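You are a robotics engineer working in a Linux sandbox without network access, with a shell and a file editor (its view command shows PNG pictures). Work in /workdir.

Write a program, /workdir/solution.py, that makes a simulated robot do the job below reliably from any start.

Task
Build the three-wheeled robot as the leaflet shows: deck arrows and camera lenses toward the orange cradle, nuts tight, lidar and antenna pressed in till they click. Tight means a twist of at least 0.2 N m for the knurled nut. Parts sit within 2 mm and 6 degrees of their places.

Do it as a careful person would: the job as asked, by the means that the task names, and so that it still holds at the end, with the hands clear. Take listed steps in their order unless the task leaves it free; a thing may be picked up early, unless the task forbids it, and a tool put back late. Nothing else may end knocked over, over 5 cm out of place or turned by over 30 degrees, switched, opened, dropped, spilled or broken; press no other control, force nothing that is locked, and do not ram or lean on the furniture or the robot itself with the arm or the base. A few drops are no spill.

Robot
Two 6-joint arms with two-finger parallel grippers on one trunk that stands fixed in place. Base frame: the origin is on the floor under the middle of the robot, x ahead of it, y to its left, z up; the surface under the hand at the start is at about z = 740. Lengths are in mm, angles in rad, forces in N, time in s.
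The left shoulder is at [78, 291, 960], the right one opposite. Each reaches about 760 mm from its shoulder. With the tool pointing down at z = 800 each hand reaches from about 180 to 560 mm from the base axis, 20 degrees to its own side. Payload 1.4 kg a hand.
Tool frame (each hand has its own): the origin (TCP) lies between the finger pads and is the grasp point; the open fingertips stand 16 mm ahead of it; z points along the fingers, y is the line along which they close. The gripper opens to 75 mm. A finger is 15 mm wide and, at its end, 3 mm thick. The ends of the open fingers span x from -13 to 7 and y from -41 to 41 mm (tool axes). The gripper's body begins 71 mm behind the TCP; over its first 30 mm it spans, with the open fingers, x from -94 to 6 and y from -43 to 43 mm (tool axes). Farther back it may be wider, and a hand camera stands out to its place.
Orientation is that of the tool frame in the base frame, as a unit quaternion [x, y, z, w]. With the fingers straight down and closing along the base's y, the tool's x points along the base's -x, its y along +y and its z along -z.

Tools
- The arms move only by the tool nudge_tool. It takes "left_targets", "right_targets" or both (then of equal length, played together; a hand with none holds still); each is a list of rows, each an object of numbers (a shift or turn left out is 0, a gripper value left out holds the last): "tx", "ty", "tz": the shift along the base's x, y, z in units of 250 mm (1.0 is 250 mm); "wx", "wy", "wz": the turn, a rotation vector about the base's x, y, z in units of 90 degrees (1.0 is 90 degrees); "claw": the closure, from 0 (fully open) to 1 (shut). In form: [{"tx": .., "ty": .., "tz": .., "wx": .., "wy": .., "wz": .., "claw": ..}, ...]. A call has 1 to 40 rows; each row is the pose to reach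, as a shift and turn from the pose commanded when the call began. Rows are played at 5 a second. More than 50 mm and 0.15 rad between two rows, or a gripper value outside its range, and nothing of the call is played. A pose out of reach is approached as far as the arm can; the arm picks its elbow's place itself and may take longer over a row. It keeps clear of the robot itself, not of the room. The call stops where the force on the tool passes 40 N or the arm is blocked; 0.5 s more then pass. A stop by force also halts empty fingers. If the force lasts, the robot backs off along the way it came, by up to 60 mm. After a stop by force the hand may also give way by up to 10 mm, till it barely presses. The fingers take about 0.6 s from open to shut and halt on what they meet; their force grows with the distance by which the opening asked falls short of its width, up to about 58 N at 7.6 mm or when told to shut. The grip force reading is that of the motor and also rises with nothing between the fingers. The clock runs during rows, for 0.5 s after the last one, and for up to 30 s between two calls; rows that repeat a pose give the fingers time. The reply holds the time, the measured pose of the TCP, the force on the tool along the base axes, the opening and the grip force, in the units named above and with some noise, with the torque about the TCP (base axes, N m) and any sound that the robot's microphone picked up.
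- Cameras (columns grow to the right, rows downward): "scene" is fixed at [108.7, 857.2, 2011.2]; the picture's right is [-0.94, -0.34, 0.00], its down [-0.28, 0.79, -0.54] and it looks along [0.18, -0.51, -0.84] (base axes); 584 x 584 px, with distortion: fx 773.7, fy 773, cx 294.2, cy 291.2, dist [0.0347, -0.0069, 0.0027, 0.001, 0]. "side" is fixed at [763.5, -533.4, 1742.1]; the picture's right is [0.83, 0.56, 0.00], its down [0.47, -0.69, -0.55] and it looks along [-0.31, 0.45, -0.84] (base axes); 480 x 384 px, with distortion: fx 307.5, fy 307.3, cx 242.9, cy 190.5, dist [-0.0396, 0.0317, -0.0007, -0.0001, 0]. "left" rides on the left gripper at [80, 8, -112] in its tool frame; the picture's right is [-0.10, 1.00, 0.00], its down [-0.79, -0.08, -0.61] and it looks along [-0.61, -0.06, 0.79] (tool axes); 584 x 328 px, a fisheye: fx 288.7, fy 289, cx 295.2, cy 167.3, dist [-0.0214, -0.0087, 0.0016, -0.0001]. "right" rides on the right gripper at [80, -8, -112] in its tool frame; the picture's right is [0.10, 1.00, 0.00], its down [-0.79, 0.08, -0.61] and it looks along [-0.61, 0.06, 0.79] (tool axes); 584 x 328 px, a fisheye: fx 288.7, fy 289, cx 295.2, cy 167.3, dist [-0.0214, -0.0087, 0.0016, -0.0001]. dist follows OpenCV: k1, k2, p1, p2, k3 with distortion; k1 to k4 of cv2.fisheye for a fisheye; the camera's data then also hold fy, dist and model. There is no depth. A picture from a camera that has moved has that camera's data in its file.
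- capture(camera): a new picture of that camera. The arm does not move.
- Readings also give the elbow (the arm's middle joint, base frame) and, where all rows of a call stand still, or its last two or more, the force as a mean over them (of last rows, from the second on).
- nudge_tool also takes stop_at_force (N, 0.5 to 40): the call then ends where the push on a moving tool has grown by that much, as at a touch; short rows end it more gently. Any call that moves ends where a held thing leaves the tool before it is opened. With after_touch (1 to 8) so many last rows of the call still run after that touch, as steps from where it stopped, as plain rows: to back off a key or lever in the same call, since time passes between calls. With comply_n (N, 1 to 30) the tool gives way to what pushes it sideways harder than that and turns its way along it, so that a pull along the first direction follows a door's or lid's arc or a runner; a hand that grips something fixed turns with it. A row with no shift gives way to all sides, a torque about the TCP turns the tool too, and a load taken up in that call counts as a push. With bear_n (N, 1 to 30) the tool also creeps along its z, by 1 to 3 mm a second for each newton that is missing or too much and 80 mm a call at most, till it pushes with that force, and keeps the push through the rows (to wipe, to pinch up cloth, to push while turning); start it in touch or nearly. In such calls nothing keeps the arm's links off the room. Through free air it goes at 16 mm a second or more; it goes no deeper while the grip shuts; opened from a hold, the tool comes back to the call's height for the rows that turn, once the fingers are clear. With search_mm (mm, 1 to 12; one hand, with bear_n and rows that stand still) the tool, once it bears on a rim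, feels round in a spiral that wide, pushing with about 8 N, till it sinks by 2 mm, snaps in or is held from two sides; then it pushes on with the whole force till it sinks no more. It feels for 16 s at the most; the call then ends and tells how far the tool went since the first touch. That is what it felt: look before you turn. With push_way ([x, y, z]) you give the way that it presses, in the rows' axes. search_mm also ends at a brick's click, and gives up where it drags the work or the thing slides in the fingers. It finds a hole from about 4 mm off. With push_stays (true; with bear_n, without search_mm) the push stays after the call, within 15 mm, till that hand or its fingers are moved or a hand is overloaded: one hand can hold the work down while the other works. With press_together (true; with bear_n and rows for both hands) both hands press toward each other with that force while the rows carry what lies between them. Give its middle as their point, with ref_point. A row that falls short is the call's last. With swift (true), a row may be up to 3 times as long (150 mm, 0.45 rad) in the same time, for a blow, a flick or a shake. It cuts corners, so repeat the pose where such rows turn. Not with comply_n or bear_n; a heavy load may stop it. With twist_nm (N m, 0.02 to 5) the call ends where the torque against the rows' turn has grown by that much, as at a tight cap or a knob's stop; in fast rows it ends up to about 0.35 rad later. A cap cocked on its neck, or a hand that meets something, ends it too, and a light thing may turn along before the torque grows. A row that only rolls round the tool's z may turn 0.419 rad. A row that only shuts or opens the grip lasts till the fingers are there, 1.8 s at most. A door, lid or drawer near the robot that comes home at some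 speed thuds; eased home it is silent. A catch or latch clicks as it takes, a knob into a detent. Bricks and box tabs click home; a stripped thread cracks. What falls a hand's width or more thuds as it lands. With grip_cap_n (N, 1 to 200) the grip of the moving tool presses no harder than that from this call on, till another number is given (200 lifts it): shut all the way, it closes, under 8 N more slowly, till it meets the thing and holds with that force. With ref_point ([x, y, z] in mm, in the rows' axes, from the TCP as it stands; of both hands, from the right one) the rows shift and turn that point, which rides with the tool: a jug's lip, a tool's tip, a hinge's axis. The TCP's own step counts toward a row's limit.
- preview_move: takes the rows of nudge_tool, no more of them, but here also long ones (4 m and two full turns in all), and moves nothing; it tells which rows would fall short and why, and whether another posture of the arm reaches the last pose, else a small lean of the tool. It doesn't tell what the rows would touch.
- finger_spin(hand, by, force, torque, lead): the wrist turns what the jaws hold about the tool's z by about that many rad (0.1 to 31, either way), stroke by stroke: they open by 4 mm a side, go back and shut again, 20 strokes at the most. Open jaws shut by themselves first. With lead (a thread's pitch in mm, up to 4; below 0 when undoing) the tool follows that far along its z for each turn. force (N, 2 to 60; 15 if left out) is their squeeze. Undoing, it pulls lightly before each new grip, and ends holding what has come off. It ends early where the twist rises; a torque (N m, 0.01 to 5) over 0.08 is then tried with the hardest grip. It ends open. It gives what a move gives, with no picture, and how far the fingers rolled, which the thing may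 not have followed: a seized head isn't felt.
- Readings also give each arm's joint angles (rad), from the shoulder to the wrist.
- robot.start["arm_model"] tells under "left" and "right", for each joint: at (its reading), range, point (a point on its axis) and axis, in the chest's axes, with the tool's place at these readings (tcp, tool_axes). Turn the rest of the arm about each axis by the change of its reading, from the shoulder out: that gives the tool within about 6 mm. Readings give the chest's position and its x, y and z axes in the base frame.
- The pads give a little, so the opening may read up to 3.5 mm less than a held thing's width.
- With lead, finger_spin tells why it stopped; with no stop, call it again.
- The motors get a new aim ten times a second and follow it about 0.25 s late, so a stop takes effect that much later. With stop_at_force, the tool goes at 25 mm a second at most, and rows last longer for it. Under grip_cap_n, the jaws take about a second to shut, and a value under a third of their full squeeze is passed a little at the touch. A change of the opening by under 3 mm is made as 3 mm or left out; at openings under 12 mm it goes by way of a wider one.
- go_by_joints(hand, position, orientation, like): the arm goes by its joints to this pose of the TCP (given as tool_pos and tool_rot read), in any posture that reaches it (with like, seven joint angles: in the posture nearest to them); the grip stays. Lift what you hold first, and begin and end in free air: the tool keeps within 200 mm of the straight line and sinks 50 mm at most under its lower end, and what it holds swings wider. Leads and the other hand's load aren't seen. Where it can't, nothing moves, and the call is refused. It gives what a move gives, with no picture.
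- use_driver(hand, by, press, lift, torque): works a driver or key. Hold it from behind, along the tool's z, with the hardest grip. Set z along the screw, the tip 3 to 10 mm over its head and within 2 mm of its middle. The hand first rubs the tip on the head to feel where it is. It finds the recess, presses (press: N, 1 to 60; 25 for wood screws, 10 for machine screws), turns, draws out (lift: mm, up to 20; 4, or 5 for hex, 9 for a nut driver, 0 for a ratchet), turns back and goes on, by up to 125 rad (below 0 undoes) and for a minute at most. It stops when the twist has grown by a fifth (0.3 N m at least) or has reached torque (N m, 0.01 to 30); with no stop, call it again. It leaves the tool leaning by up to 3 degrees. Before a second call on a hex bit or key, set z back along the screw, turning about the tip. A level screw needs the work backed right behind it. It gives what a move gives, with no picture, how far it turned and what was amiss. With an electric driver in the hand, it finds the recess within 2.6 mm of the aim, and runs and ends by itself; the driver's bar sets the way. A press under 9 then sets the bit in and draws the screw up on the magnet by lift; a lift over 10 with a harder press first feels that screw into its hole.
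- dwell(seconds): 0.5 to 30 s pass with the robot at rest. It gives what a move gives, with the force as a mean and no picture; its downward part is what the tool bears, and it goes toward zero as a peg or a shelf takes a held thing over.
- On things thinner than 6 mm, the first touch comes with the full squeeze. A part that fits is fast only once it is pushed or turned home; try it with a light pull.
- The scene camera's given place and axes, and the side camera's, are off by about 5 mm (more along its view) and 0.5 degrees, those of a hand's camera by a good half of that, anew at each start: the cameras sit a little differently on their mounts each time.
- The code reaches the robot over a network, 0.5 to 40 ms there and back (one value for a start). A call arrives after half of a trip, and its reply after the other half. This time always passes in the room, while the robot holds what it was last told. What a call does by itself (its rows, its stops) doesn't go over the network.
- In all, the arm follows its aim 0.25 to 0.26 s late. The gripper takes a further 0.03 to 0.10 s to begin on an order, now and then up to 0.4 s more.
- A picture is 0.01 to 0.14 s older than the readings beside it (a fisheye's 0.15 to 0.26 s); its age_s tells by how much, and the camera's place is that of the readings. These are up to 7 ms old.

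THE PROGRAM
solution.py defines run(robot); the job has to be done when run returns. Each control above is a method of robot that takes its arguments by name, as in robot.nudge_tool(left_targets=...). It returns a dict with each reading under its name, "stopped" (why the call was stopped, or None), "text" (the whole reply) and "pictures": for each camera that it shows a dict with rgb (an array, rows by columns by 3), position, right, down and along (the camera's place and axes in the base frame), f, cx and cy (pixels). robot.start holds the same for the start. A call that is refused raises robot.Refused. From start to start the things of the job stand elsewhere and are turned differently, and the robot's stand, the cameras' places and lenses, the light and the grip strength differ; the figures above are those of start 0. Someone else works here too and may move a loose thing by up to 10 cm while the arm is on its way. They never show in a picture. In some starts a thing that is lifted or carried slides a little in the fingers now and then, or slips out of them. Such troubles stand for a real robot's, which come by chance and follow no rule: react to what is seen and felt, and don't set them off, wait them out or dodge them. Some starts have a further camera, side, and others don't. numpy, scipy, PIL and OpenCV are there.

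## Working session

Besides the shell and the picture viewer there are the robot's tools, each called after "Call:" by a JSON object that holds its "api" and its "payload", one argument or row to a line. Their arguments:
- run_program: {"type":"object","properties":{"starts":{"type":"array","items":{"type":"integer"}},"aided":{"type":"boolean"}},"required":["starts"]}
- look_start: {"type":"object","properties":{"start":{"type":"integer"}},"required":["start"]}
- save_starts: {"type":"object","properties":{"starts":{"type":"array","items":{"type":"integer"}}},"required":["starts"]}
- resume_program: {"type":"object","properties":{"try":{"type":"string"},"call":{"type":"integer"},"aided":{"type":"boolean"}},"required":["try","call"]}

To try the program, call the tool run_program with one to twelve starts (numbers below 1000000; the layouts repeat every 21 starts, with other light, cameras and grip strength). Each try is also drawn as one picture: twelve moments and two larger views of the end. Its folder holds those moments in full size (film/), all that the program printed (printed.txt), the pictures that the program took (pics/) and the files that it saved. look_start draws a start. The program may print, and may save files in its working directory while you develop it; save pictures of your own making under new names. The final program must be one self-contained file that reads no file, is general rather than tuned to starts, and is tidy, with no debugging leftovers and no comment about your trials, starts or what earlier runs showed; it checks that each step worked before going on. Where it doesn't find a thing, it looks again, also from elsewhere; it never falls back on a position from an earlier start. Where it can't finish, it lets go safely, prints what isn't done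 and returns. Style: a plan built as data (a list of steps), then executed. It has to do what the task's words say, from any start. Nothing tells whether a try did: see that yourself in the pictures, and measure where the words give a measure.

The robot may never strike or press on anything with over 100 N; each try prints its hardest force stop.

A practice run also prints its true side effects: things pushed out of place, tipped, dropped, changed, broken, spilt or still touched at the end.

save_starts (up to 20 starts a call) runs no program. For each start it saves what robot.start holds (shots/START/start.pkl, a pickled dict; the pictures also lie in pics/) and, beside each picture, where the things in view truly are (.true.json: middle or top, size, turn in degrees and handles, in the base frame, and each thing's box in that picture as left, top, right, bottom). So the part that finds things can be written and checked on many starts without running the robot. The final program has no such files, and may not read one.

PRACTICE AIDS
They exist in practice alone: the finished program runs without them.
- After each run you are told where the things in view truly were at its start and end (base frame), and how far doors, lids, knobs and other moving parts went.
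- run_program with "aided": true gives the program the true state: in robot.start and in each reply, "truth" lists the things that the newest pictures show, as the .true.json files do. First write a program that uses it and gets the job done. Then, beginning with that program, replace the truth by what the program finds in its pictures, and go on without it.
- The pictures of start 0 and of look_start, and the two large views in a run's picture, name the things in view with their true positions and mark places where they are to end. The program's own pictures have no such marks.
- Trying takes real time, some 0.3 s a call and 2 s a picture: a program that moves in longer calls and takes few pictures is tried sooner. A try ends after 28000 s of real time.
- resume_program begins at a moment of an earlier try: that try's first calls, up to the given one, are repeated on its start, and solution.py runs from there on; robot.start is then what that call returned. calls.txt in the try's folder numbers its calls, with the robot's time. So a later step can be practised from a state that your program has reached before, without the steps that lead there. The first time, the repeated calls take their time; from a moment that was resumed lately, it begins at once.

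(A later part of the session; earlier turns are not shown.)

```bash
cd /workdir; sed -n 250,515p src/d_vision.py; cat src/g_space.py
```

```text
        parts[hand, "length"] = np.pad((turn("z", joints[0]) @ turn("y", joints[1]))[:3, 2:3], ((0, 3), (0, 5)))
        return stand @ frame, parts

    def doubt(self, hand, share):
        """Takes back this share of what has been learnt about the arm."""
        for block, cov in {**BUILD_ERRORS, "zero": np.diag(radians(JOINT_ERRORS["zero"][1]) ** 2)}.items():
            self.belief.loosen((hand, block), share * cov)

    def longer(self, hand):
        return self.belief.values[hand, "length"][0]

    def stand(self, hand):
        """Takes poses from where the arm should stand to where it does."""
        return self.belief.values[hand, "base"] @ pose(at=-arm_base(hand))

    def joints(self, hand):
        """The arm's true joint angles."""
        return self.postures[hand].joints + self.joint_error(self.postures[hand].factors)

    def linked(self, thing):
        """Pose of a body or of a picture's camera in the base frame, and its slopes by the blocks."""
        if isinstance(thing, Picture):
            block = (thing.camera, "mount") if thing.posture else thing.camera
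            local = self.belief.values[block]
            parent, parts = self.true_frame(thing.posture, local) if thing.posture else (thing.read_pose, {})
        else:
            block, local = thing, self.belief.values[thing]
            parent, parts = self.true_frame(self.postures[thing.hand], local) if thing.hand else (np.eye(4), {})
        return parent @ local, {**parts, block: twist_axes(parent)}

    def where(self, thing):
        return self.linked(thing)[0]

    def tool(self, hand):
        return self.true_frame(self.postures[hand])[0]

    def relation(self, body, other):
        """Matrix from the belief's error to the body's twist against another thing, about the body's origin."""
        (frame, parts), (other_frame, other_parts) = self.linked(body), self.linked(other)
        offset = frame[:3, 3] - other_frame[:3, 3]
        return self.belief.matrix(parts) - twist_at(offset) @ self.belief.matrix(other_parts)

    # ---- bodies

    def add(self, kind, frame, cov, follows=None):
        body = Body(kind, SHAPES[kind])
        self.bodies.append(body)
        self.belief.put(body, frame, cov, follows)
        return body

    def forget(self, thing):
        self.belief.drop(thing)
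        if thing in self.bodies:
            self.bodies.remove(thing)

    def attach(self, body, hand, grasp):
        """The pads centre a part and turn it square to them; along them it stays as it was."""
        slip = twist_between(np.eye(4), inverse(self.tool(hand)) @ self.where(body) @ grasp) * (1, 0, 1, 0, 1, 0)
        body.hand = hand
        self.belief.put(body, twisted(np.eye(4), slip) @ inverse(grasp), np.zeros((6, 6)))
        self.loosen_grip(body, spread(1.2, 0.4, 1.2, 1.5, 2, 1.5))

    def loosen_grip(self, body, cov):
        lever = twist_at(self.belief.values[body][:3, 3])
        self.belief.loosen(body, lever @ cov @ lever.T)

    def release(self, body, cov):
        frame, parts = self.linked(body)
        body.hand = None
        self.belief.put(body, frame, cov, parts)

    def tie(self, body, base, frame, cov):
        """Takes the body to be at this frame, give or take the covariance, and to share the errors of the base."""
        base_frame, parts = self.linked(base)
        lever = twist_at(frame[:3, 3] - base_frame[:3, 3])
        self.belief.put(body, frame, cov, {block: lever @ part for block, part in parts.items()})

    def nudge(self, bodies, step, cov):
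        """Takes these bodies to have moved as one by this step, give or take a twist about the first."""
        origin, levers = self.where(bodies[0])[:3, 3], np.zeros((len(self.belief.cov), 6))
        for body in bodies:
            levers[self.belief.span(body)] = twist_at(self.where(body)[:3, 3] - origin)
            self.belief.values[body] = pose(at=step) @ self.belief.values[body]
        self.belief.cov += levers @ cov @ levers.T

    def on_bench(self, points, margin=5):
        spot = carry(inverse(self.station), points)[..., :2]
        return ((spot > BENCH_AREA[0] + margin) & (spot < BENCH_AREA[1] - margin)).all(-1)

    def cast(self, picture, rays, skip=None):
        """Depth, material and normal that each ray of the picture should meet."""
        camera = self.where(picture)
        origin, ways = camera[:3, 3], rays @ camera[:3, :3].T
        depth = np.where(ways[:, 2] < -0.01, (BENCH - origin[2]) / np.minimum(ways[:, 2], -0.01), 1e5)
        spots = origin + ways * depth[:, None]
        beside_trunk = (spots[:, 0] < 205) & (abs(spots[:, 1]) < 460)
        material = np.select([~self.on_bench(spots), beside_trunk], [MATERIAL["unknown"], MATERIAL["gloom"]], MATERIAL["bench"])
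        normal = np.tile(UP, (len(rays), 1))
        toward = picture.links[:, :3] - origin
        along = ways @ toward.T
        covered = (((toward ** 2).sum(1) - along ** 2 < (picture.links[:, 3] + 12) ** 2) & (along > 0)).any(1)
        depth[covered], material[covered] = 1, MATERIAL["unknown"]
        scene = [(body.shape, self.where(body)) for body in self.bodies if body is not skip] + picture.hands
        if picture.posture:
            unmounted = camera @ inverse(self.belief.values[picture.camera, "mount"])
            scene += [(shape, unmounted @ local) for shape, local in picture.fingers]
        for shape, frame in scene:
            toward = carry(frame, shape.middle) - origin
            along = ways @ toward
            aimed = np.flatnonzero((toward @ toward - along ** 2 < shape.radius ** 2) & (along > -shape.radius))
            for near in (aimed[first:first + 2000] for first in range(0, len(aimed), 2000)):
                far, stuff, facing = shape.hit(carry(inverse(frame), origin), ways[near] @ frame[:3, :3])
                closer = far < depth[near]
                near = near[closer]
                depth[near], material[near], normal[near] = far[closer], stuff[closer], facing[closer] @ frame[:3, :3].T
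        return depth, material, normal

    def presence(self, picture, body):
        """How much better the picture's colours agree with the body than with its absence, and over how many pixels."""
        shape, frame, camera = body.shape, self.where(body), self.where(picture)
        relative = inverse(camera) @ frame
        points = carry(relative, shape.skin)
        rays, depth, pixels = unit(points), norm(points, axis=1), picture.pixels(points)
        facing = -(shape.skin_normals @ relative[:3, :3].T * rays).sum(1)
        seen = np.flatnonzero((facing > 0.1) & picture.shows(pixels))
        if len(seen):
            seen = seen[self.cast(picture, rays[seen])[0] > depth[seen] - 2]
        if not len(seen):
            return 0.0, 0.0
        found = shades(sample(picture.tones, pixels[None, seen])[0])
        _, behind, normal = self.cast(picture, rays[seen], body)
        material = shape.skin_materials[seen]
        gain = (likeness(found, shades(lit(material, shape.skin_normals[seen] @ frame[2, :3])), material)
                - explained(found, shades(lit(behind, normal[:, 2])), behind))
        area = shape.skin_areas()[seen] * facing[seen] * (picture.focal[0] / depth[seen]) ** 2
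        return np.clip(gain, -4, 6) @ area / area.sum(), area.sum()

    # ---- fitting a body to a picture

    def edges(self, picture, body, most=320):
        """The body's edges that the picture should show, with the step in tones that is expected across each."""
        shape, frame, camera = body.shape, self.where(body), self.where(picture)
        relative = inverse(camera) @ frame
        toward = shape.edge_points - inverse(relative)[:3, 3]
        front = [(faces * toward).sum(1) < 0 for faces in shape.edge_faces]
        index = np.flatnonzero(np.where(shape.edge_round, front[0] != front[1], front[0] | front[1]))
        points = carry(relative, shape.edge_points[index])
        pixels = picture.pixels(points)
        ways = picture.pixels(points + 0.2 * shape.edge_ways[index] @ relative[:3, :3].T) - pixels
        seen = np.flatnonzero(picture.shows(pixels) & (norm(ways, axis=1) * norm(points, axis=1) > 0.05 * picture.focal[0]))
        grain = np.clip(GRAIN * picture.focal[0] / norm(points, axis=1), 1, 3)[:, None]
        cells = np.c_[pixels[seen] // (2.5 * np.median(grain)), np.arctan2(ways[seen, 1], ways[seen, 0]) % np.pi // 0.8]
        seen = seen[np.unique(cells, axis=0, return_index=True)[1]]
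        seen = self.random.permutation(seen)[:3 * most]
        if len(seen):
            seen = seen[self.cast(picture, unit(points[seen]))[0] > norm(points[seen], axis=1) - 0.7][:int(1.4 * most)]
        if len(seen) < 6:
            return None
        index, points, pixels, grain = index[seen], points[seen], pixels[seen], grain[seen]
        normals = unit(ways[seen])[:, ::-1] * (1, -1) * grain
        beside = pixels + np.array([-1.6, -0.3, 0.3, 1.6])[:, None, None] * normals
        depth, material, facing = (a.reshape(4, len(seen), *a.shape[1:]) for a in self.cast(picture, picture.rays(beside)))
        tones = lit(material, facing[..., 2])
        steps = tones[2] - tones[1]
        varies = np.hypot(*(MATERIAL_TABLE[material[1:3], 3] * tones[1:3, :, 0] + 0.05))
        filters = steps / np.c_[varies, [0.12] * len(seen), [0.12] * len(seen)] ** 2
        trust = np.sqrt((filters * steps).sum(1))
        trust[(material == MATERIAL["rubber"]).any(0)] *= 0.3
        real = (material[1] != material[2]) | ((facing[1] * facing[2]).sum(1) < 0.8) | (abs(depth[1] - depth[2]) > 6)
        clutter = norm(tones[0] - tones[1], axis=1) + norm(tones[3] - tones[2], axis=1)
        usable = real & (clutter < 0.6 * norm(steps, axis=1) + 0.05)
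        gripper = material == MATERIAL["gripper"]
        usable &= gripper[1] != gripper[2] if body.kind.startswith("finger") else ~gripper.any(0)
        gradient = np.stack([(picture.pixels(points + 0.1 * way) - pixels) * 10 for way in camera[:3, :3]], -1)
        gradient = (gradient * normals[..., None]).sum(1) / grain ** 2
        slopes = np.c_[gradient, np.cross(carry(camera, points) - frame[:3, 3], gradient)]
        keep = np.flatnonzero(usable)[:most]
        if len(keep) < 6:
            return None
        return Edges(*(a[keep] for a in (index, pixels, normals, slopes, steps, filters, trust)))

    @staticmethod
    def search(picture, edges, reach):
        """Finds the likeliest few edges across each point."""
        offsets = np.arange(-reach - 1.5, reach + 1.6, 0.5)
        line = edges.pixels[:, None] + offsets[:, None] * edges.normals[:, None]
        along = (edges.normals[:, ::-1] * (1, -1))[:, None]
        profile = sum(sample(picture.tones, line + k * along) for k in (-1, 0, 1)) / 3
        change = profile[:, 4:] - profile[:, :-4]
        sure = edges.trust > 0.9
        expected = np.maximum((edges.filters * edges.steps).sum(1), 1e-6)
        response = np.where(sure[:, None], (change * edges.filters[:, None]).sum(2) / (0.5 * expected[:, None]),
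                            abs(change[..., 0]) / 0.2)
        before, middle, after = response[:, :-2], response[:, 1:-1], response[:, 2:]
        peak = (middle > before) & (middle >= after) & (middle > 0.12) & picture.shows(line[:, 3:-3], 1)
        exact = offsets[3:-3] + 0.25 * (after - before) / np.maximum(2 * middle - before - after, 1e-6)
        score = np.where(peak, np.tanh(1.6 * middle), 0)
        best = np.argsort(-score / (1 + (exact / (1.5 * reach)) ** 2), axis=1)[:, :3 if reach < 8 else 5]
        edges.offsets = np.clip(np.take_along_axis(exact, best, 1), -99, 99)
        edges.scores = np.take_along_axis(score, best, 1)

    def match(self, edges, cov, reach):
        """The twist that best lays the edges on those found: information, its gradient and the share matched."""
        weight = np.clip(edges.trust / 2, 0.25, 1)
        weight *= min(1, EDGE_COUNT / weight.sum())
        root = np.linalg.cholesky(cov)
        slopes = edges.slopes @ root

        def agree(guesses, width):
            misses = edges.offsets - (guesses @ slopes.T)[..., None]
            fits = edges.scores / (1 + (misses / width) ** 2) ** 2
            best = fits.argmax(-1)[..., None]
            fits, misses = (np.take_along_axis(a, best, -1)[..., 0] for a in (fits, misses))
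            return fits * weight, misses, 2 * fits @ weight - (guesses ** 2).sum(1) / 2

        guesses = np.zeros((1, 6))
        if reach > 6:
            tried = self.random.normal(size=(40 * int(reach), 6))
            guesses = np.vstack([guesses, tried[np.argsort(-agree(tried, max(2, reach / 6))[2])[:int(reach)]]])
        for width in np.r_[np.geomspace(max(2.5, reach / 5), 1.3, 8), 1.3, 1.3]:
            fits, misses, _ = agree(guesses, width)
            fits = fits / (EDGE_NOISE * width / 1.3) ** 2
            guesses = guesses + np.linalg.solve(np.einsum("gn,ni,nj->gij", fits, slopes, slopes, optimize=True) + np.eye(6),
                                                ((fits * misses) @ slopes - guesses)[..., None])[..., 0]
        fits, misses, merit = agree(guesses, 1.3)
        best = merit.argmax()
        share = agree(guesses[best:best + 1], 2.0)[0].sum() / weight.sum()
        weighted = edges.slopes.T * fits[best] / EDGE_NOISE ** 2
        return weighted @ edges.slopes, weighted @ (misses[best] + slopes @ guesses[best]), share

    def fit(self, picture, body, least=0.45):
        """Corrects the belief by the body's edges in the picture, if at least that share of them is found.

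        Gives the share, 0 if it is less, and None where the picture shows too little of the body.
        """
        belief = self.belief
        prior, step, slack = belief.values, np.zeros(len(belief.cov)), np.inf
        for _ in range(5):
            edges = self.edges(picture, body)
            if edges is None:
                belief.values = prior
                return None
            relation = self.relation(body, picture)
            cross = belief.cov @ relation.T
            cov, done = relation @ cross + spread(0.02, 0.02, 0.02, 0.01, 0.01, 0.01), relation @ step
            unsure = np.sqrt(np.percentile(((edges.slopes @ cov) * edges.slopes).sum(1), 80))
            if min(slack, unsure) > 7:
                step, slack = cross @ np.linalg.solve(cov, Canvas(self, picture, body).align(self, body, cov)), 4
                belief.values = belief.stepped(prior, step)
                continue
            slack = min(slack, unsure)
            reach = np.ceil(2.8 * slack + 2.5)
            self.search(picture, edges, reach)
            information, gradient, share = self.match(edges, cov * (slack / unsure) ** 2, reach)
            gain = cross @ np.linalg.inv(np.eye(6) + information @ cov)
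            step, slack = gain @ (gradient + information @ done), 1.2
            belief.values = belief.stepped(prior, step)
            if np.percentile(abs(edges.slopes @ (relation @ step - done)), 90) < 1.2:
                break
        if not body.kind.startswith("finger"): note("   fit", picture.camera, body.kind, share, len(edges.index), self.presence(picture, body), "moved", relation @ step * np.repeat([1, 57.3], 3), "sd", np.sqrt(np.diag(cov)) * np.repeat([1, 57.3], 3))  #dbg
        if share < least:
            belief.values = prior
            return 0.0
        belief.cov -= gain @ information @ cross.T
        belief.cov = (belief.cov + belief.cov.T) / 2
        return share
# ---------------------------------------------------------------- room to move

FAR = 45.0
PARKED = {hand: np.array([-0.45 * SIDE[hand], -0.15, 1.75, 1.2, 0, 0]) for hand in HANDS}


class Space:
    """What one arm must keep clear of: the bench, the bodies that it does not hold, and further balls."""

    def __init__(self, arm, skip=(), balls=np.zeros((0, 4))):
        self.arm, self.balls, self.things = arm, balls, []
        for body in arm.sight.bodies:
            if body.hand != arm.hand and body not in skip:
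                frame = arm.sight.where(body)
                corners = carry(frame, body.shape.corners)
                self.things.append((body.shape, inverse(frame), corners.min(0) - FAR, corners.max(0) + FAR))

    @classmethod
    def beside(cls, arm, postures=None, skip=()):
        """The space that the other arm leaves, where it is and where it is going to be."""
        other = arm.rig.other(arm)
        balls = other.balls(np.array([other.joints, *([] if postures is None else postures)]), loaded=False)
        coarse = np.concatenate([balls[:, :-11:9], balls[:, -11:]], 1)
        return cls(arm, skip, coarse.reshape(-1, 4) + (0, 0, 0, 14 if postures is None else 32))

    def gaps(self, balls, floor=None):
        """How far each ball is from everything, up to FAR."""
        flat = balls.reshape(-1, 4).astype(np.float32)
        middles, radii = flat[:, :3], flat[:, 3]
        gaps = np.minimum(middles[:, 2] - radii - (floor or self.arm.rig.floor), FAR)
        lows, highs = (middles - radii[:, None]).T.copy(), (middles + radii[:, None]).T.copy()
        lowest, highest = lows.min(1), highs.max(1)

        def within(low, high):
            if (lowest > high).any() or (highest < low).any():
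                return []
            return np.flatnonzero(((highs > low[:, None]) & (lows < high[:, None])).all(0))

        for shape, back, low, high in self.things:
            near = within(low, high)
            if len(near):
                gaps[near] = np.minimum(gaps[near], shape.distance(carry(back, middles[near])) - radii[near])
        if len(self.balls):
            reach = self.balls[:, 3:] + FAR
            near = within((self.balls[:, :3] - reach).min(0), (self.balls[:, :3] + reach).max(0))
            if len(near):
                apart = (cdist(middles[near], self.balls[:, :3]) - self.balls[:, 3]).min(1)
                gaps[near] = np.minimum(gaps[near], apart - radii[near])
        return gaps.reshape(balls.shape[:-1])

    def clearance(self, postures, opening=None, loaded=True):
        """The least gap at each posture. The robot guards its trunk by the aims that it is given, so these keep off it too."""
        arm = self.arm
        gaps = self.gaps(arm.balls(postures, opening, loaded)).min(-1)
        aimed = tool_at(arm.hand, postures + arm.reading - arm.joints)
        near = aimed[:, 0, 3] < 350
        if near.any():
            balls = placed(aimed[near], hand_balls(arm.hand, arm.opening if opening is None else opening)[::-3])
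            trunk = SHAPES["trunk"].distance(balls[..., :3].reshape(-1, 3)).reshape(len(balls), -1) - balls[..., 3]
            gaps[near] = np.minimum(gaps[near], trunk.min(1) - 12)
        return gaps

    def route(self, goal, opening=None, wanted=22):
        """Joint angles from here to the goal, straight or by way of higher postures."""
        arm, random = self.arm, self.arm.sight.random
        start = arm.joints
        ends = self.clearance(np.array([start, goal]), opening)

        def raised(joints, height):
            higher = arm.joints_for(shift(z=height) @ arm.tool_at(joints))
            return higher if np.isfinite(arm.strain(higher)) else joints - (0, height / 450, 0, 0, 0, 0)

        def drawn_in(joints, share):
            return joints + share * (np.r_[joints[0], PARKED[arm.hand][1:4], joints[4:]] - joints)

        ways = [[], *([raised(start, a), raised(goal, b)] for a, b in
                      ((50, 50), (100, 50), (50, 100), (100, 100), (160, 100), (100, 160), (160, 160), (220, 220)))]
        ways += [[raised(start, height), drawn_in(start, share), drawn_in(goal, share), raised(goal, height)]
                 for share in (0.6, 1) for height in (50, 120)]
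        ways += [[start + (aside, -0.1, 0, 0, 0, 0), drawn_in(start, 0.7) + (aside, 0, 0, 0, 0, 0), raised(goal, 100)] for aside in (-0.25, 0.25)]
        ways += [[raised(start, random.uniform(0, 120)), drawn_in((start + goal) / 2, random.random()) + random.normal(0, 0.3, 6),
                  raised(goal, random.uniform(0, 120))] for _ in range(25)]
        best, best_lack = None, np.inf
        for way in ways:
            if way and not np.isfinite(arm.strain(np.array(way))[1:-1]).all():
                continue
            corners = np.array([start, *way, goal])
            counts = (abs(np.diff(corners, axis=0)) @ (550, 550, 400, 250, 170, 110) / 25).astype(int) + 1
            path = np.vstack([np.linspace(a, b, n + 1)[1:] for a, b, n in zip(corners, corners[1:], counts)])
            places = arm.tool_at(np.vstack([start, path]))[:, :3, 3]
            run = np.cumsum(norm(np.diff(places, axis=0), axis=1))
            needed = np.minimum(wanted, np.minimum(ends[0] + 0.25 * run, ends[1] + 0.25 * (run[-1] - run)) - 2)
            lack = (needed - self.clearance(path, opening)).max()
            if lack < best_lack:
                best, best_lack = corners[1:], lack
            if lack <= 0:
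                break
        if best_lack > 0.45 * wanted:
            raise Trouble(f"the {arm.hand} arm finds no way")
        return best

    def viewpoint(self, target, near, far, slope, unlike=(), roll=None, wanted=24):
        """A posture whose camera sees the target from about this slope, and from another side than these directions."""
        arm, count = self.arm, 4000
        low, high = np.array([(-25, -25, -45, -100, 19, -16), (25, 62, 45, 100, 29, 16)])
        heading, tilt, side, rolled, up, across = radians(arm.sight.random.uniform(low, high, (count, 6))).T
        heading += np.arctan2(*(target - arm_base(arm.hand))[1::-1])
        tools = turn("z", heading) @ turn("y", np.pi - tilt) @ turn("x", side) @ turn("z", rolled)
        ways = (tools @ turn("y", -up) @ turn("x", across))[:, :3, 2]
        distance = arm.sight.random.uniform(near, far, count)
        tools[:, :3, 3] = target - ways * distance[:, None] - tools[:, :3, :3] @ (80, -8 * SIDE[arm.hand], -112)
        postures = arm.joints_for(tools)
        cost = (arm.strain(postures) + distance / 120 + 0.2 * norm(postures - arm.joints, axis=1)
                + ((np.arcsin(-ways[:, 2]) - radians(slope)) / 0.35) ** 2)
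        cost += sum(3 * (ways @ other) ** 2 for other in unlike) + (0 if roll is None else 4 * (postures[:, 5] - roll) ** 2)
        order, best, least = np.argsort(cost)[:np.isfinite(cost).sum()], None, np.inf
        for first in range(0, min(len(order), 1200), 60):
            chunk = order[first:first + 60]
            if cost[chunk[0]] > least:
                break
            lines = target - ways[chunk, None] * np.linspace(45, distance[chunk], 14).T[..., None]
            hidden = self.gaps(np.concatenate([lines, np.full(lines.shape[:2] + (1,), 6)], -1), BENCH).min(1) < 0
            total = np.where(self.clearance(postures[chunk]) > wanted, cost[chunk] + 4 * hidden, np.inf)
            if total.min() < least:
                best, least = chunk[total.argmin()], total.min()
        if best is None:
            raise Trouble(f"the {arm.hand} hand finds no place to look from")
        return postures[best]


def park(arm):
    arm.reset()
    if abs(arm.joints - PARKED[arm.hand]).max() > 0.1:
        arm.follow(Space.beside(arm).route(PARKED[arm.hand]))


def travel(arm, goal, opening=None):
    """Takes the arm to this posture; the other one makes way if need be."""
    if not np.isfinite(goal).all():
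        raise Trouble(f"the {arm.hand} arm does not reach that far")
    arm.reset()
    other, path, widest = arm.rig.other(arm), None, max(arm.opening, opening or 0)
    if Space.beside(other, goal[None]).clearance(other.joints[None])[0] > 20:
        with suppress(Trouble):
            path = Space.beside(arm).route(goal, widest)
    if path is None:
        park(other)
        path = Space.beside(arm).route(goal, widest)
    arm.follow(path, opening=opening)
```

```bash
cd /workdir; cat src/f_arm.py; cat tmp/ed.py; cat dev/m_full.py
```

```text
# ---------------------------------------------------------------- moving the arms

OPEN, SHUT = 75.0, 1.0
BEND = radians(14)  # The most by which the elbow follows in one row.
STIFFNESS = np.array([80.0, 80, 80, 10, 10, 10])
# How far the joints trail their aims: against their motion, then for each N m of load against their motion and at rest.
DRAG, LOADED_DRAG, DROOP = radians([(0.36, 0.29, 0.2, 0.78, 0.78, 0.78), (0, 0.14, 0.18, 0.55, 1.1, 0), (0, -0.03, -0.05, -0.27, -0.86, 0)])
SCATTER = radians([0.06, 0.15, 0.12, 0.15, 0.12, 0.12])


class Trouble(Exception):
    """Something did not go as meant; the step may be tried again."""


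def backed(tools, distance):
    """The tool poses drawn back as nearly straight up as the open fingers can without sweeping sideways."""
    closing = tools[..., :3, 1]
    return pose(at=distance * unit(UP - closing * closing[..., 2:])) @ tools


class Friction:
    """Learns how far an arm's joints trail their aims: a factor on each one's drag and droop, and the weight in the hand."""

    def __init__(self, hand):
        self.hand, self.factors, self.cov = hand, np.r_[np.ones(12), 0], np.diag(np.repeat([0.15, 0.5, 0], [6, 6, 1]) ** 2)

    def terms(self, joints, ways):
        load, lift = gravity_load(self.hand, joints), jacobian(self.hand, joints, tool_at(self.hand, joints)[:3, 3])[2]
        return np.c_[np.diag(ways * (DRAG + LOADED_DRAG * abs(load))), np.diag(DROOP * load), lift / 1000 / STIFFNESS]

    def lag(self, joints, ways=0):
        return self.terms(joints, ways) @ self.factors

    def weigh(self, weight):
        self.factors[-1], self.cov[-1], self.cov[:, -1] = weight, 0, 0
        self.cov[-1, -1] = (0.5 * weight) ** 2

    def learn(self, joints, ways, lag):
        """Takes in the lags after a slow move. Folding or stretching the arm hardly moves the tool, and is followed loosely."""
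        moved, folding = ways != 0, radians([0, 0.35, -0.8, 0.65, 0, 0])
        terms, noise = self.terms(joints, ways)[moved], (np.diag(1.7 * SCATTER) ** 2 + np.outer(folding, folding))[moved][:, moved]
        surprise = np.clip(lag[moved] - terms @ self.factors, -0.025, 0.025)
        gain = self.cov @ terms.T @ np.linalg.inv(terms @ self.cov @ terms.T + noise)
        self.factors += gain @ surprise
        self.cov += np.diag(np.repeat([0.015, 0.05, 0], [6, 6, 1]) ** 2) - gain @ terms @ self.cov


class Arm:
    """Drives one arm by its joints. Friction makes each joint trail its aim, so the aim leads by what was learnt of that."""

    def __init__(self, rig, hand):
        self.rig, self.sight, self.hand = rig, rig.sight, hand
        self.aim, self.friction, self.stopped = self.reading, Friction(hand), False

    @property
    def reading(self):
        return self.sight.postures[self.hand].joints

    @property
    def joints(self):
        return self.sight.joints(self.hand)

    @property
    def tool(self):
        return self.sight.tool(self.hand)

    @property
    def opening(self):
        return self.sight.openings[self.hand]

    @property
    def load(self):
        return next((body for body in self.sight.bodies if body.hand == self.hand), None)

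    def joints_for(self, tools):
        return joints_for(self.hand, inverse(self.sight.stand(self.hand)) @ tools, self.sight.longer(self.hand))

    def tool_at(self, joints):
        return self.sight.stand(self.hand) @ tool_at(self.hand, joints, self.sight.longer(self.hand))

    def jacobian(self, point):
        stand = self.sight.stand(self.hand)
        return twist_axes(stand) @ jacobian(self.hand, self.joints, carry(inverse(stand), point), self.sight.longer(self.hand))

    def give(self, point):
        """How far the aims have to lead for each newton with which this point is to push down."""
        return -self.jacobian(point)[2] / 1000 / STIFFNESS

    def outward(self, point):
        return unit((point - arm_base(self.hand)) * (1, 1, 0))

    def room(self, joints):
        """How far each joint is from its limits, the elbow also from full stretch."""
        read = joints - self.sight.belief.values[self.hand, "zero"]
        room = np.minimum(np.minimum(read, joints) - JOINT_LOW, JOINT_HIGH - np.maximum(read, joints))
        room[..., 2] = np.minimum(room[..., 2], read[..., 2] - 0.42)
        return room

    def strain(self, joints):
        """A cost for postures near the joints' limits or at full stretch; infinite beyond."""
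        room = self.room(joints)
        cost = (np.maximum(0.3 - room, 0) ** 2).sum(-1) * 15
        return np.where((room > 0.07).all(-1), cost, np.inf)

    def balls(self, joints, opening=None, loaded=True):
        """The balls of hand, load and arm at these postures."""
        local = hand_balls(self.hand, self.opening if opening is None else opening)
        if loaded and self.load:
            skin = carry(self.sight.belief.values[self.load], self.load.shape.skin[:int(20 + 2 * self.load.shape.radius)])
            local = np.vstack([local, np.c_[skin, np.full(len(skin), 3)]])
        links = link_balls(self.hand, joints)
        links[..., :3] = carry(self.sight.stand(self.hand), links[..., :3])
        return np.concatenate([placed(self.tool_at(joints), local), links], -2)

    def play(self, rows, openings, **options):
        """Plays rows of aims, and the openings that are given by row."""
        rows = np.clip(rows, np.maximum(JOINT_LOW + 0.01, (-9, -9, 0.33, -9, -9, -9)), JOINT_HIGH - 0.01)
        for first in range(0, len(rows), 40):
            start, targets = tool_at(self.hand, self.aim), []
            for row, self.aim in enumerate(rows[first:first + 40], first):
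                twist = twist_between(start, tool_at(self.hand, self.aim)) / np.repeat([250, np.pi / 2], 3)
                targets.append(dict(zip(("tx", "ty", "tz", "wx", "wy", "wz"), twist.tolist())))
                if openings.get(row) is not None:
                    targets[-1]["claw"] = float(np.clip(1 - openings[row] / OPEN, 0, 1))
            reply = self.rig.take_in(self.rig.robot.nudge_tool(**{self.hand + "_targets": targets}, **options))
            short = [key for key in reply if "out of reach" in key]
            if reply["stopped"] or short:
                trailing = 0 if reply["stopped"] else self.sight.postures[self.hand].factors[self.hand, "play"]
                self.aim, self.stopped = self.reading + self.friction.lag(self.joints, trailing), True
                raise Trouble(f"the {self.hand} arm was stopped: {reply['stopped'] or short[0]}")

    def send(self, aims, pace=47, opening=None):
        """Plays these aims, with as many rows between them as the pace (mm a row) asks for. The fingers move from half way on."""
        rows, last = [], self.aim
        for aim in aims:
            tools = tool_at(self.hand, np.linspace(last, aim, 9))
            speed = 8 * norm([twist_between(a, b).reshape(2, 3) for a, b in zip(tools, tools[1:])], axis=2).max(0)
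            count = int(max(speed[0] / pace, speed[1] / min(0.14, pace / 150), abs(aim - last)[2] / BEND)) + 1
            rows += list(np.linspace(last, aim, count + 1)[1:])
            last = aim
        rows += [last] * (pace > 20)
        self.play(rows, {max(len(rows) - 2, 0) // 2: opening})

    def lead(self, path):
        """Aims that take the true joints along the path, and the way that each joint goes last."""
        play = self.sight.postures[self.hand].factors[self.hand, "play"]
        last, lag, ways, aims = self.joints, self.aim - self.reading, np.zeros(6), []
        for goal in path:
            moving = abs(goal - last) > 2e-4
            ways, play = (np.where(moving, np.sign(goal - last), old) for old in (ways, play))
            wanted = np.where(moving, self.friction.lag(goal, ways), lag)
            if not aims:
                turning = np.where(moving, self.friction.lag(last, ways), lag) - lag
                aims += [self.aim + 0.85 * turning] * bool((abs(turning) > 0.007).any())
            aims.append(goal - self.sight.joint_error(self.sight.factors(self.hand, goal, play)) + wanted)
            last, lag = goal, wanted
        return aims, ways

    def follow(self, path, pace=47, touching=False, opening=None, push=0):
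        """Moves the true joints along the path; slowly in free air, this also teaches how much they trail."""
        before, (aims, ways) = self.reading, self.lead(path)
        self.send(np.array(aims + aims[-1:]) + push, pace, opening)
        if pace <= 20 and not touching:
            self.friction.learn(self.joints, ways * ((self.reading - before) * ways > 0.002), self.aim - self.reading)

    def swing(self, path, opening):
        """Sets the fingers and goes on from the path's first posture at one a row. It aims wide of the bends, which the arm cuts."""
        aims = self.lead([*(path[1:-1] - 0.55 * np.diff(path, 2, axis=0)), path[-1]])[0]
        self.play([*aims, aims[-1]], {0: opening}, swift=True)

    def line(self, goal, step=12):
        """Joint angles along the straight way to this pose of the tool."""
        start = self.tool
        twist = twist_between(start, goal)
        count = int(max(norm(twist[:3]) / step, norm(twist[3:]) / 0.1)) + 1
        path = self.joints_for(np.array([twisted(start, twist * (k + 1) / count) for k in range(count)]))
        if not np.isfinite(path).all():
            raise Trouble(f"the {self.hand} arm does not reach that far")
        return path

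    def rise(self, height, pace=20):
        """Draws the hand back by this much, or as far as it reaches."""
        path = self.joints_for((shift(z=np.linspace(0, height, 8)[1:]) @ self.tool) if self.load
                               else np.array([backed(self.tool, part * height / 7) for part in range(1, 8)]))
        reached = (self.room(path) > 0.03).all(1)
        self.follow(path[reached] if reached.all() else [*path[reached], self.joints - (0, height / 500, 0, 0, 0, 0)], pace)

    def settle(self, goal, weights, tries, touching=False, usable=range(6)):
        """Brings the tool so near the goal that the weighted twist is under 1, moving as few joints as will do."""
        for _ in range(tries):
            miss = weights @ twist_between(self.tool, goal)
            if norm(miss) < 1:
                return True
            slopes = weights @ self.jacobian(self.tool[:3, 3])
            choices = []
            for chosen in (list(chosen) for count in range(len(usable)) for chosen in itertools.combinations(usable, count + 1)):
                step, part = np.zeros(6), slopes[:, chosen]
                step[chosen] = np.linalg.solve(part.T @ part + 30 * np.eye(len(chosen)), part.T @ miss)
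                choices.append((norm(miss - slopes @ step) ** 2 + norm(part * SCATTER[chosen]) ** 2, step))
            self.follow([self.joints + min(choices, key=lambda choice: choice[0])[1]], 10, touching)
        return norm(weights @ twist_between(self.tool, goal)) < 1

    def relax(self):
        """Puts each aim in the middle of its joint's dead band, so that the hand stays put when it lets go."""
        self.send([self.reading + self.friction.lag(self.joints)], pace=15)

    def reset(self):
        """Makes the aim known again after a stop, by sending the arm to where it is."""
        if self.stopped:
            reply, aim = self.rig.reply, self.reading
            with suppress(self.rig.robot.Refused):
                self.rig.take_in(self.rig.robot.go_by_joints(hand=self.hand, position=list(reply[self.hand + "_tool_pos"]),
                                                             orientation=list(reply[self.hand + "_tool_rot"]),
                                                             like=list(reply[self.hand + "_joint angles"])))
                self.aim, self.stopped = aim, False

    def grip(self, opening):
        self.play([self.aim] * 2, {0: opening})


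class Rig:
    """The robot: its readings, its cameras and its two arms."""

    def __init__(self, robot):
        self.robot, self.sight, self.clicks, self.floor = robot, Sight(), 0, BENCH + 140
        self.troubles = Trouble, robot.Refused, ValueError, LookupError
        self.take_in(robot.start)
        self.arms = {hand: Arm(self, hand) for hand in HANDS}
        self.fixed_cameras = [camera for camera in ("scene", "side") if camera in robot.start["pictures"]]

    def take_in(self, reply):
        """Reads the joints, made finer by the tool's pose, which is rounded less."""
        for hand in HANDS:
            read, side = reply[hand + "_joint angles"], SIDE[hand]
            joints = np.array([side * read[0], read[1], read[3], read[4], side * (read[5] - np.pi / 2), side * read[6]])
            tool = pose(Rotation.from_quat(reply[hand + "_tool_rot"]).as_matrix(), reply[hand + "_tool_pos"])
            weights = 1 / np.repeat([0.14, 0.001], 3)
            slopes = jacobian(hand, joints, tool[:3, 3]) * weights[:, None]
            miss = twist_between(tool_at(hand, joints), tool) * weights
            joints += np.linalg.solve(slopes.T @ slopes + np.eye(6) / 0.0004 ** 2, slopes.T @ miss)
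            self.sight.read(hand, joints, reply[hand + "_gripper_width"])
        self.reply, self.still = reply, False
        self.clicks += "snap" in reply["text"] or "click" in reply["text"]
        if (extra := [line for line in reply["text"].split("\n") if not line.startswith(("left_", "right_", "chest", "t:", "stops so far", "left joints", "right joints"))]): note("TEXT", extra)  #dbg
        return reply

    def rest(self):
        """Lets the joints come to rest."""
        if not self.still:
            self.take_in(self.robot.dwell(seconds=0.5))
            self.still = True

    def capture(self, camera):
        self.rest()
        return self.sight.take(camera, self.robot.capture(camera=camera)["pictures"][camera])

    def other(self, arm):
        return next(other for other in self.arms.values() if other is not arm)


def sub(f,a,b):
    f='/workdir/src/'+f if '/' not in f else f
    s=open(f).read(); assert s.count(a)==1,(f,s.count(a),a); open(f,'w').write(s.replace(a,b))
def between(f,a,b,new):
    f='/workdir/src/'+f if '/' not in f else f
    s=open(f).read(); i=s.index(a); j=s.index(b,i) if b else len(s); open(f,'w').write(s[:i]+new+s[j:])
def dev_main(robot): _final_run(robot)
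```

```bash
cd /workdir; cat dev/dv.py; cat n; ls; ls tries 2>/dev/null | tail -20
```

```text
import sys,pickle,glob,json,time,os
sys.path.insert(0,'/workdir/dev')
for f in sorted(glob.glob('/workdir/src/*.py'))+['/workdir/dev/tail.py']: exec(compile(open(f).read(),f,'exec'))
from base import runlog,pics,load,things,save
ECHO=True; SAVE=False
def rundir(run):
    a=str(run).split('_'); return glob.glob(f'/workdir/runs/{int(a[0]):03d}_'+('start'+a[1] if len(a)>1 else '*'))[0]
def tape(run):
    L=pickle.load(open(rundir(run)+'/tape.pkl','rb'))
    for e in L:
        for p in e[2].get('pictures',{}).values(): p['rgb']=cv2.imdecode(np.frombuffer(p['rgb'],np.uint8),1)
    return L
def state(run,n): return thaw(open(f'{rundir(run)}/state_{n}.bin','rb').read())
class Replay:
    """feeds the recorded replies in order, whatever is asked"""
    class Refused(Exception): pass
    class End(BaseException): pass
    def __init__(s,L,i=0,stop=None): s.L=L; s.i=i; s.start=L[i][2]; s.stop=stop or len(L)-1
    def __getattr__(s,name):
        def call(**kw):
            if s.i>=s.stop: raise Replay.End()
            s.i+=1; e=s.L[s.i]
            assert e[0]==name and set(e[1])>={k for k in kw if 'targets' in k} and e[1].get('camera')==kw.get('camera'),(s.i,e[0],list(e[1]),name,list(kw))
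            return e[2]
        return call
def rd(S,r):
    for h in HANDS:
        q=np.array(r[h+'_joint angles']); s=SIDE[h]; q=np.array([s*q[0],q[1],q[3],q[4],s*(q[5]-np.pi/2),s*q[6]])
        S.read(h,q,r[h+'_gripper_width'])
def draw(S,pic,bodies,sc=2,label=''):
    im=cv2.resize((255*(pic.rgb/255.)**.75).astype(np.uint8),None,fx=sc,fy=sc,interpolation=cv2.INTER_CUBIC)
    for b in bodies:
        e=S.edges(pic,b,1500)
        if e is None: continue
        for p,t in zip(e.pixels,e.trust):
            x,y=np.round((p+.5)*sc-.5).astype(int); im[y:y+1+(sc>2),x:x+1+(sc>2)]=(0,255,0) if t>.9 else (255,0,255)
    cv2.putText(im,str(label),(4,14),0,.5,(255,255,0),1); return im
def sheet(ims,cols,path='/workdir/tmp/a.png'):
    H=max(i.shape[0] for i in ims);W=max(i.shape[1] for i in ims); m=np.zeros(((len(ims)+cols-1)//cols*H,cols*W,3),np.uint8)
    for k,i in enumerate(ims): m[k//cols*H:k//cols*H+i.shape[0],k%cols*W:k%cols*W+i.shape[1]]=i
    save(path,m)
def truthpose(t):
    n=t['name']; c=np.array(t['centre']); Y=turn('z',radians(t['yaw'])); P=pose(at=c)@Y
    if n=='drive unit': return 'drive',P@turn('y',-radians(min(t['tilt'],11.5)))@shift(6)
    if 'spacer' in n: return n.split()[0],P@turn('x',radians(t['tilt']))
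    if 'deck' in n: return n.split()[0],P@turn('z',-np.pi/2)@shift(z=-t['size'][2]/2)
    k={'robot battery':'battery','robot computer':'computer','stereo camera':'stereo','knurled nut':'nut'}[n]
    return k,P@turn('z',-np.pi/2)@shift(z=-t['size'][2]/2)
CENTRES={0:(425,-20),4:(475,-70),6:(475,30)}
def centre(lay):
    if lay%21 in CENTRES: return CENTRES[lay%21]
    c=[t['centre'] for t in things(lay%21) if t['name']=='upper deck'][0]; return c[0]-45,c[1]+235

def views(run):
    """yields (index, camera, picture data, last readings) and every reading in between via cb"""
    L=tape(run); return L
class Feed:
    """walks a tape: readings go into the rig, pictures are returned"""
    class Refused(Exception): pass
    def __init__(s,run,rig=None,i=0):
        s.L=tape(run); s.i=i; s.start=s.L[0][2]; s.rig=rig or Rig(s); s.S=s.rig.sight
    def next(s):
        while s.i+1<len(s.L):
            s.i+=1; n,kw,r,_=s.L[s.i]
            if n=='capture': return s.S.take(kw['camera'],r['pictures'][kw['camera']])
            if 'refused' not in r: s.rig.take_in(r)
def last_state(run):
    return state(run,max(int(f.split('_')[-1][:-4]) for f in glob.glob(rundir(run)+'/state_*.bin')))
def start_of(run): return int(rundir(run).split('start')[-1])
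#!/bin/bash
# n [run] [grep -v pattern]: short notes of a run
d=$(ls -d /workdir/runs/${1:-}* | tail -1); echo $d; grep -v " fit \|candidate\|found ${2:+\\|$2}" $d/notes.txt | sed 's/  */ /g' | cut -c1-${W:-200}
dev
n
pics
runs
shots
solution.py
src
start0
tmp
```

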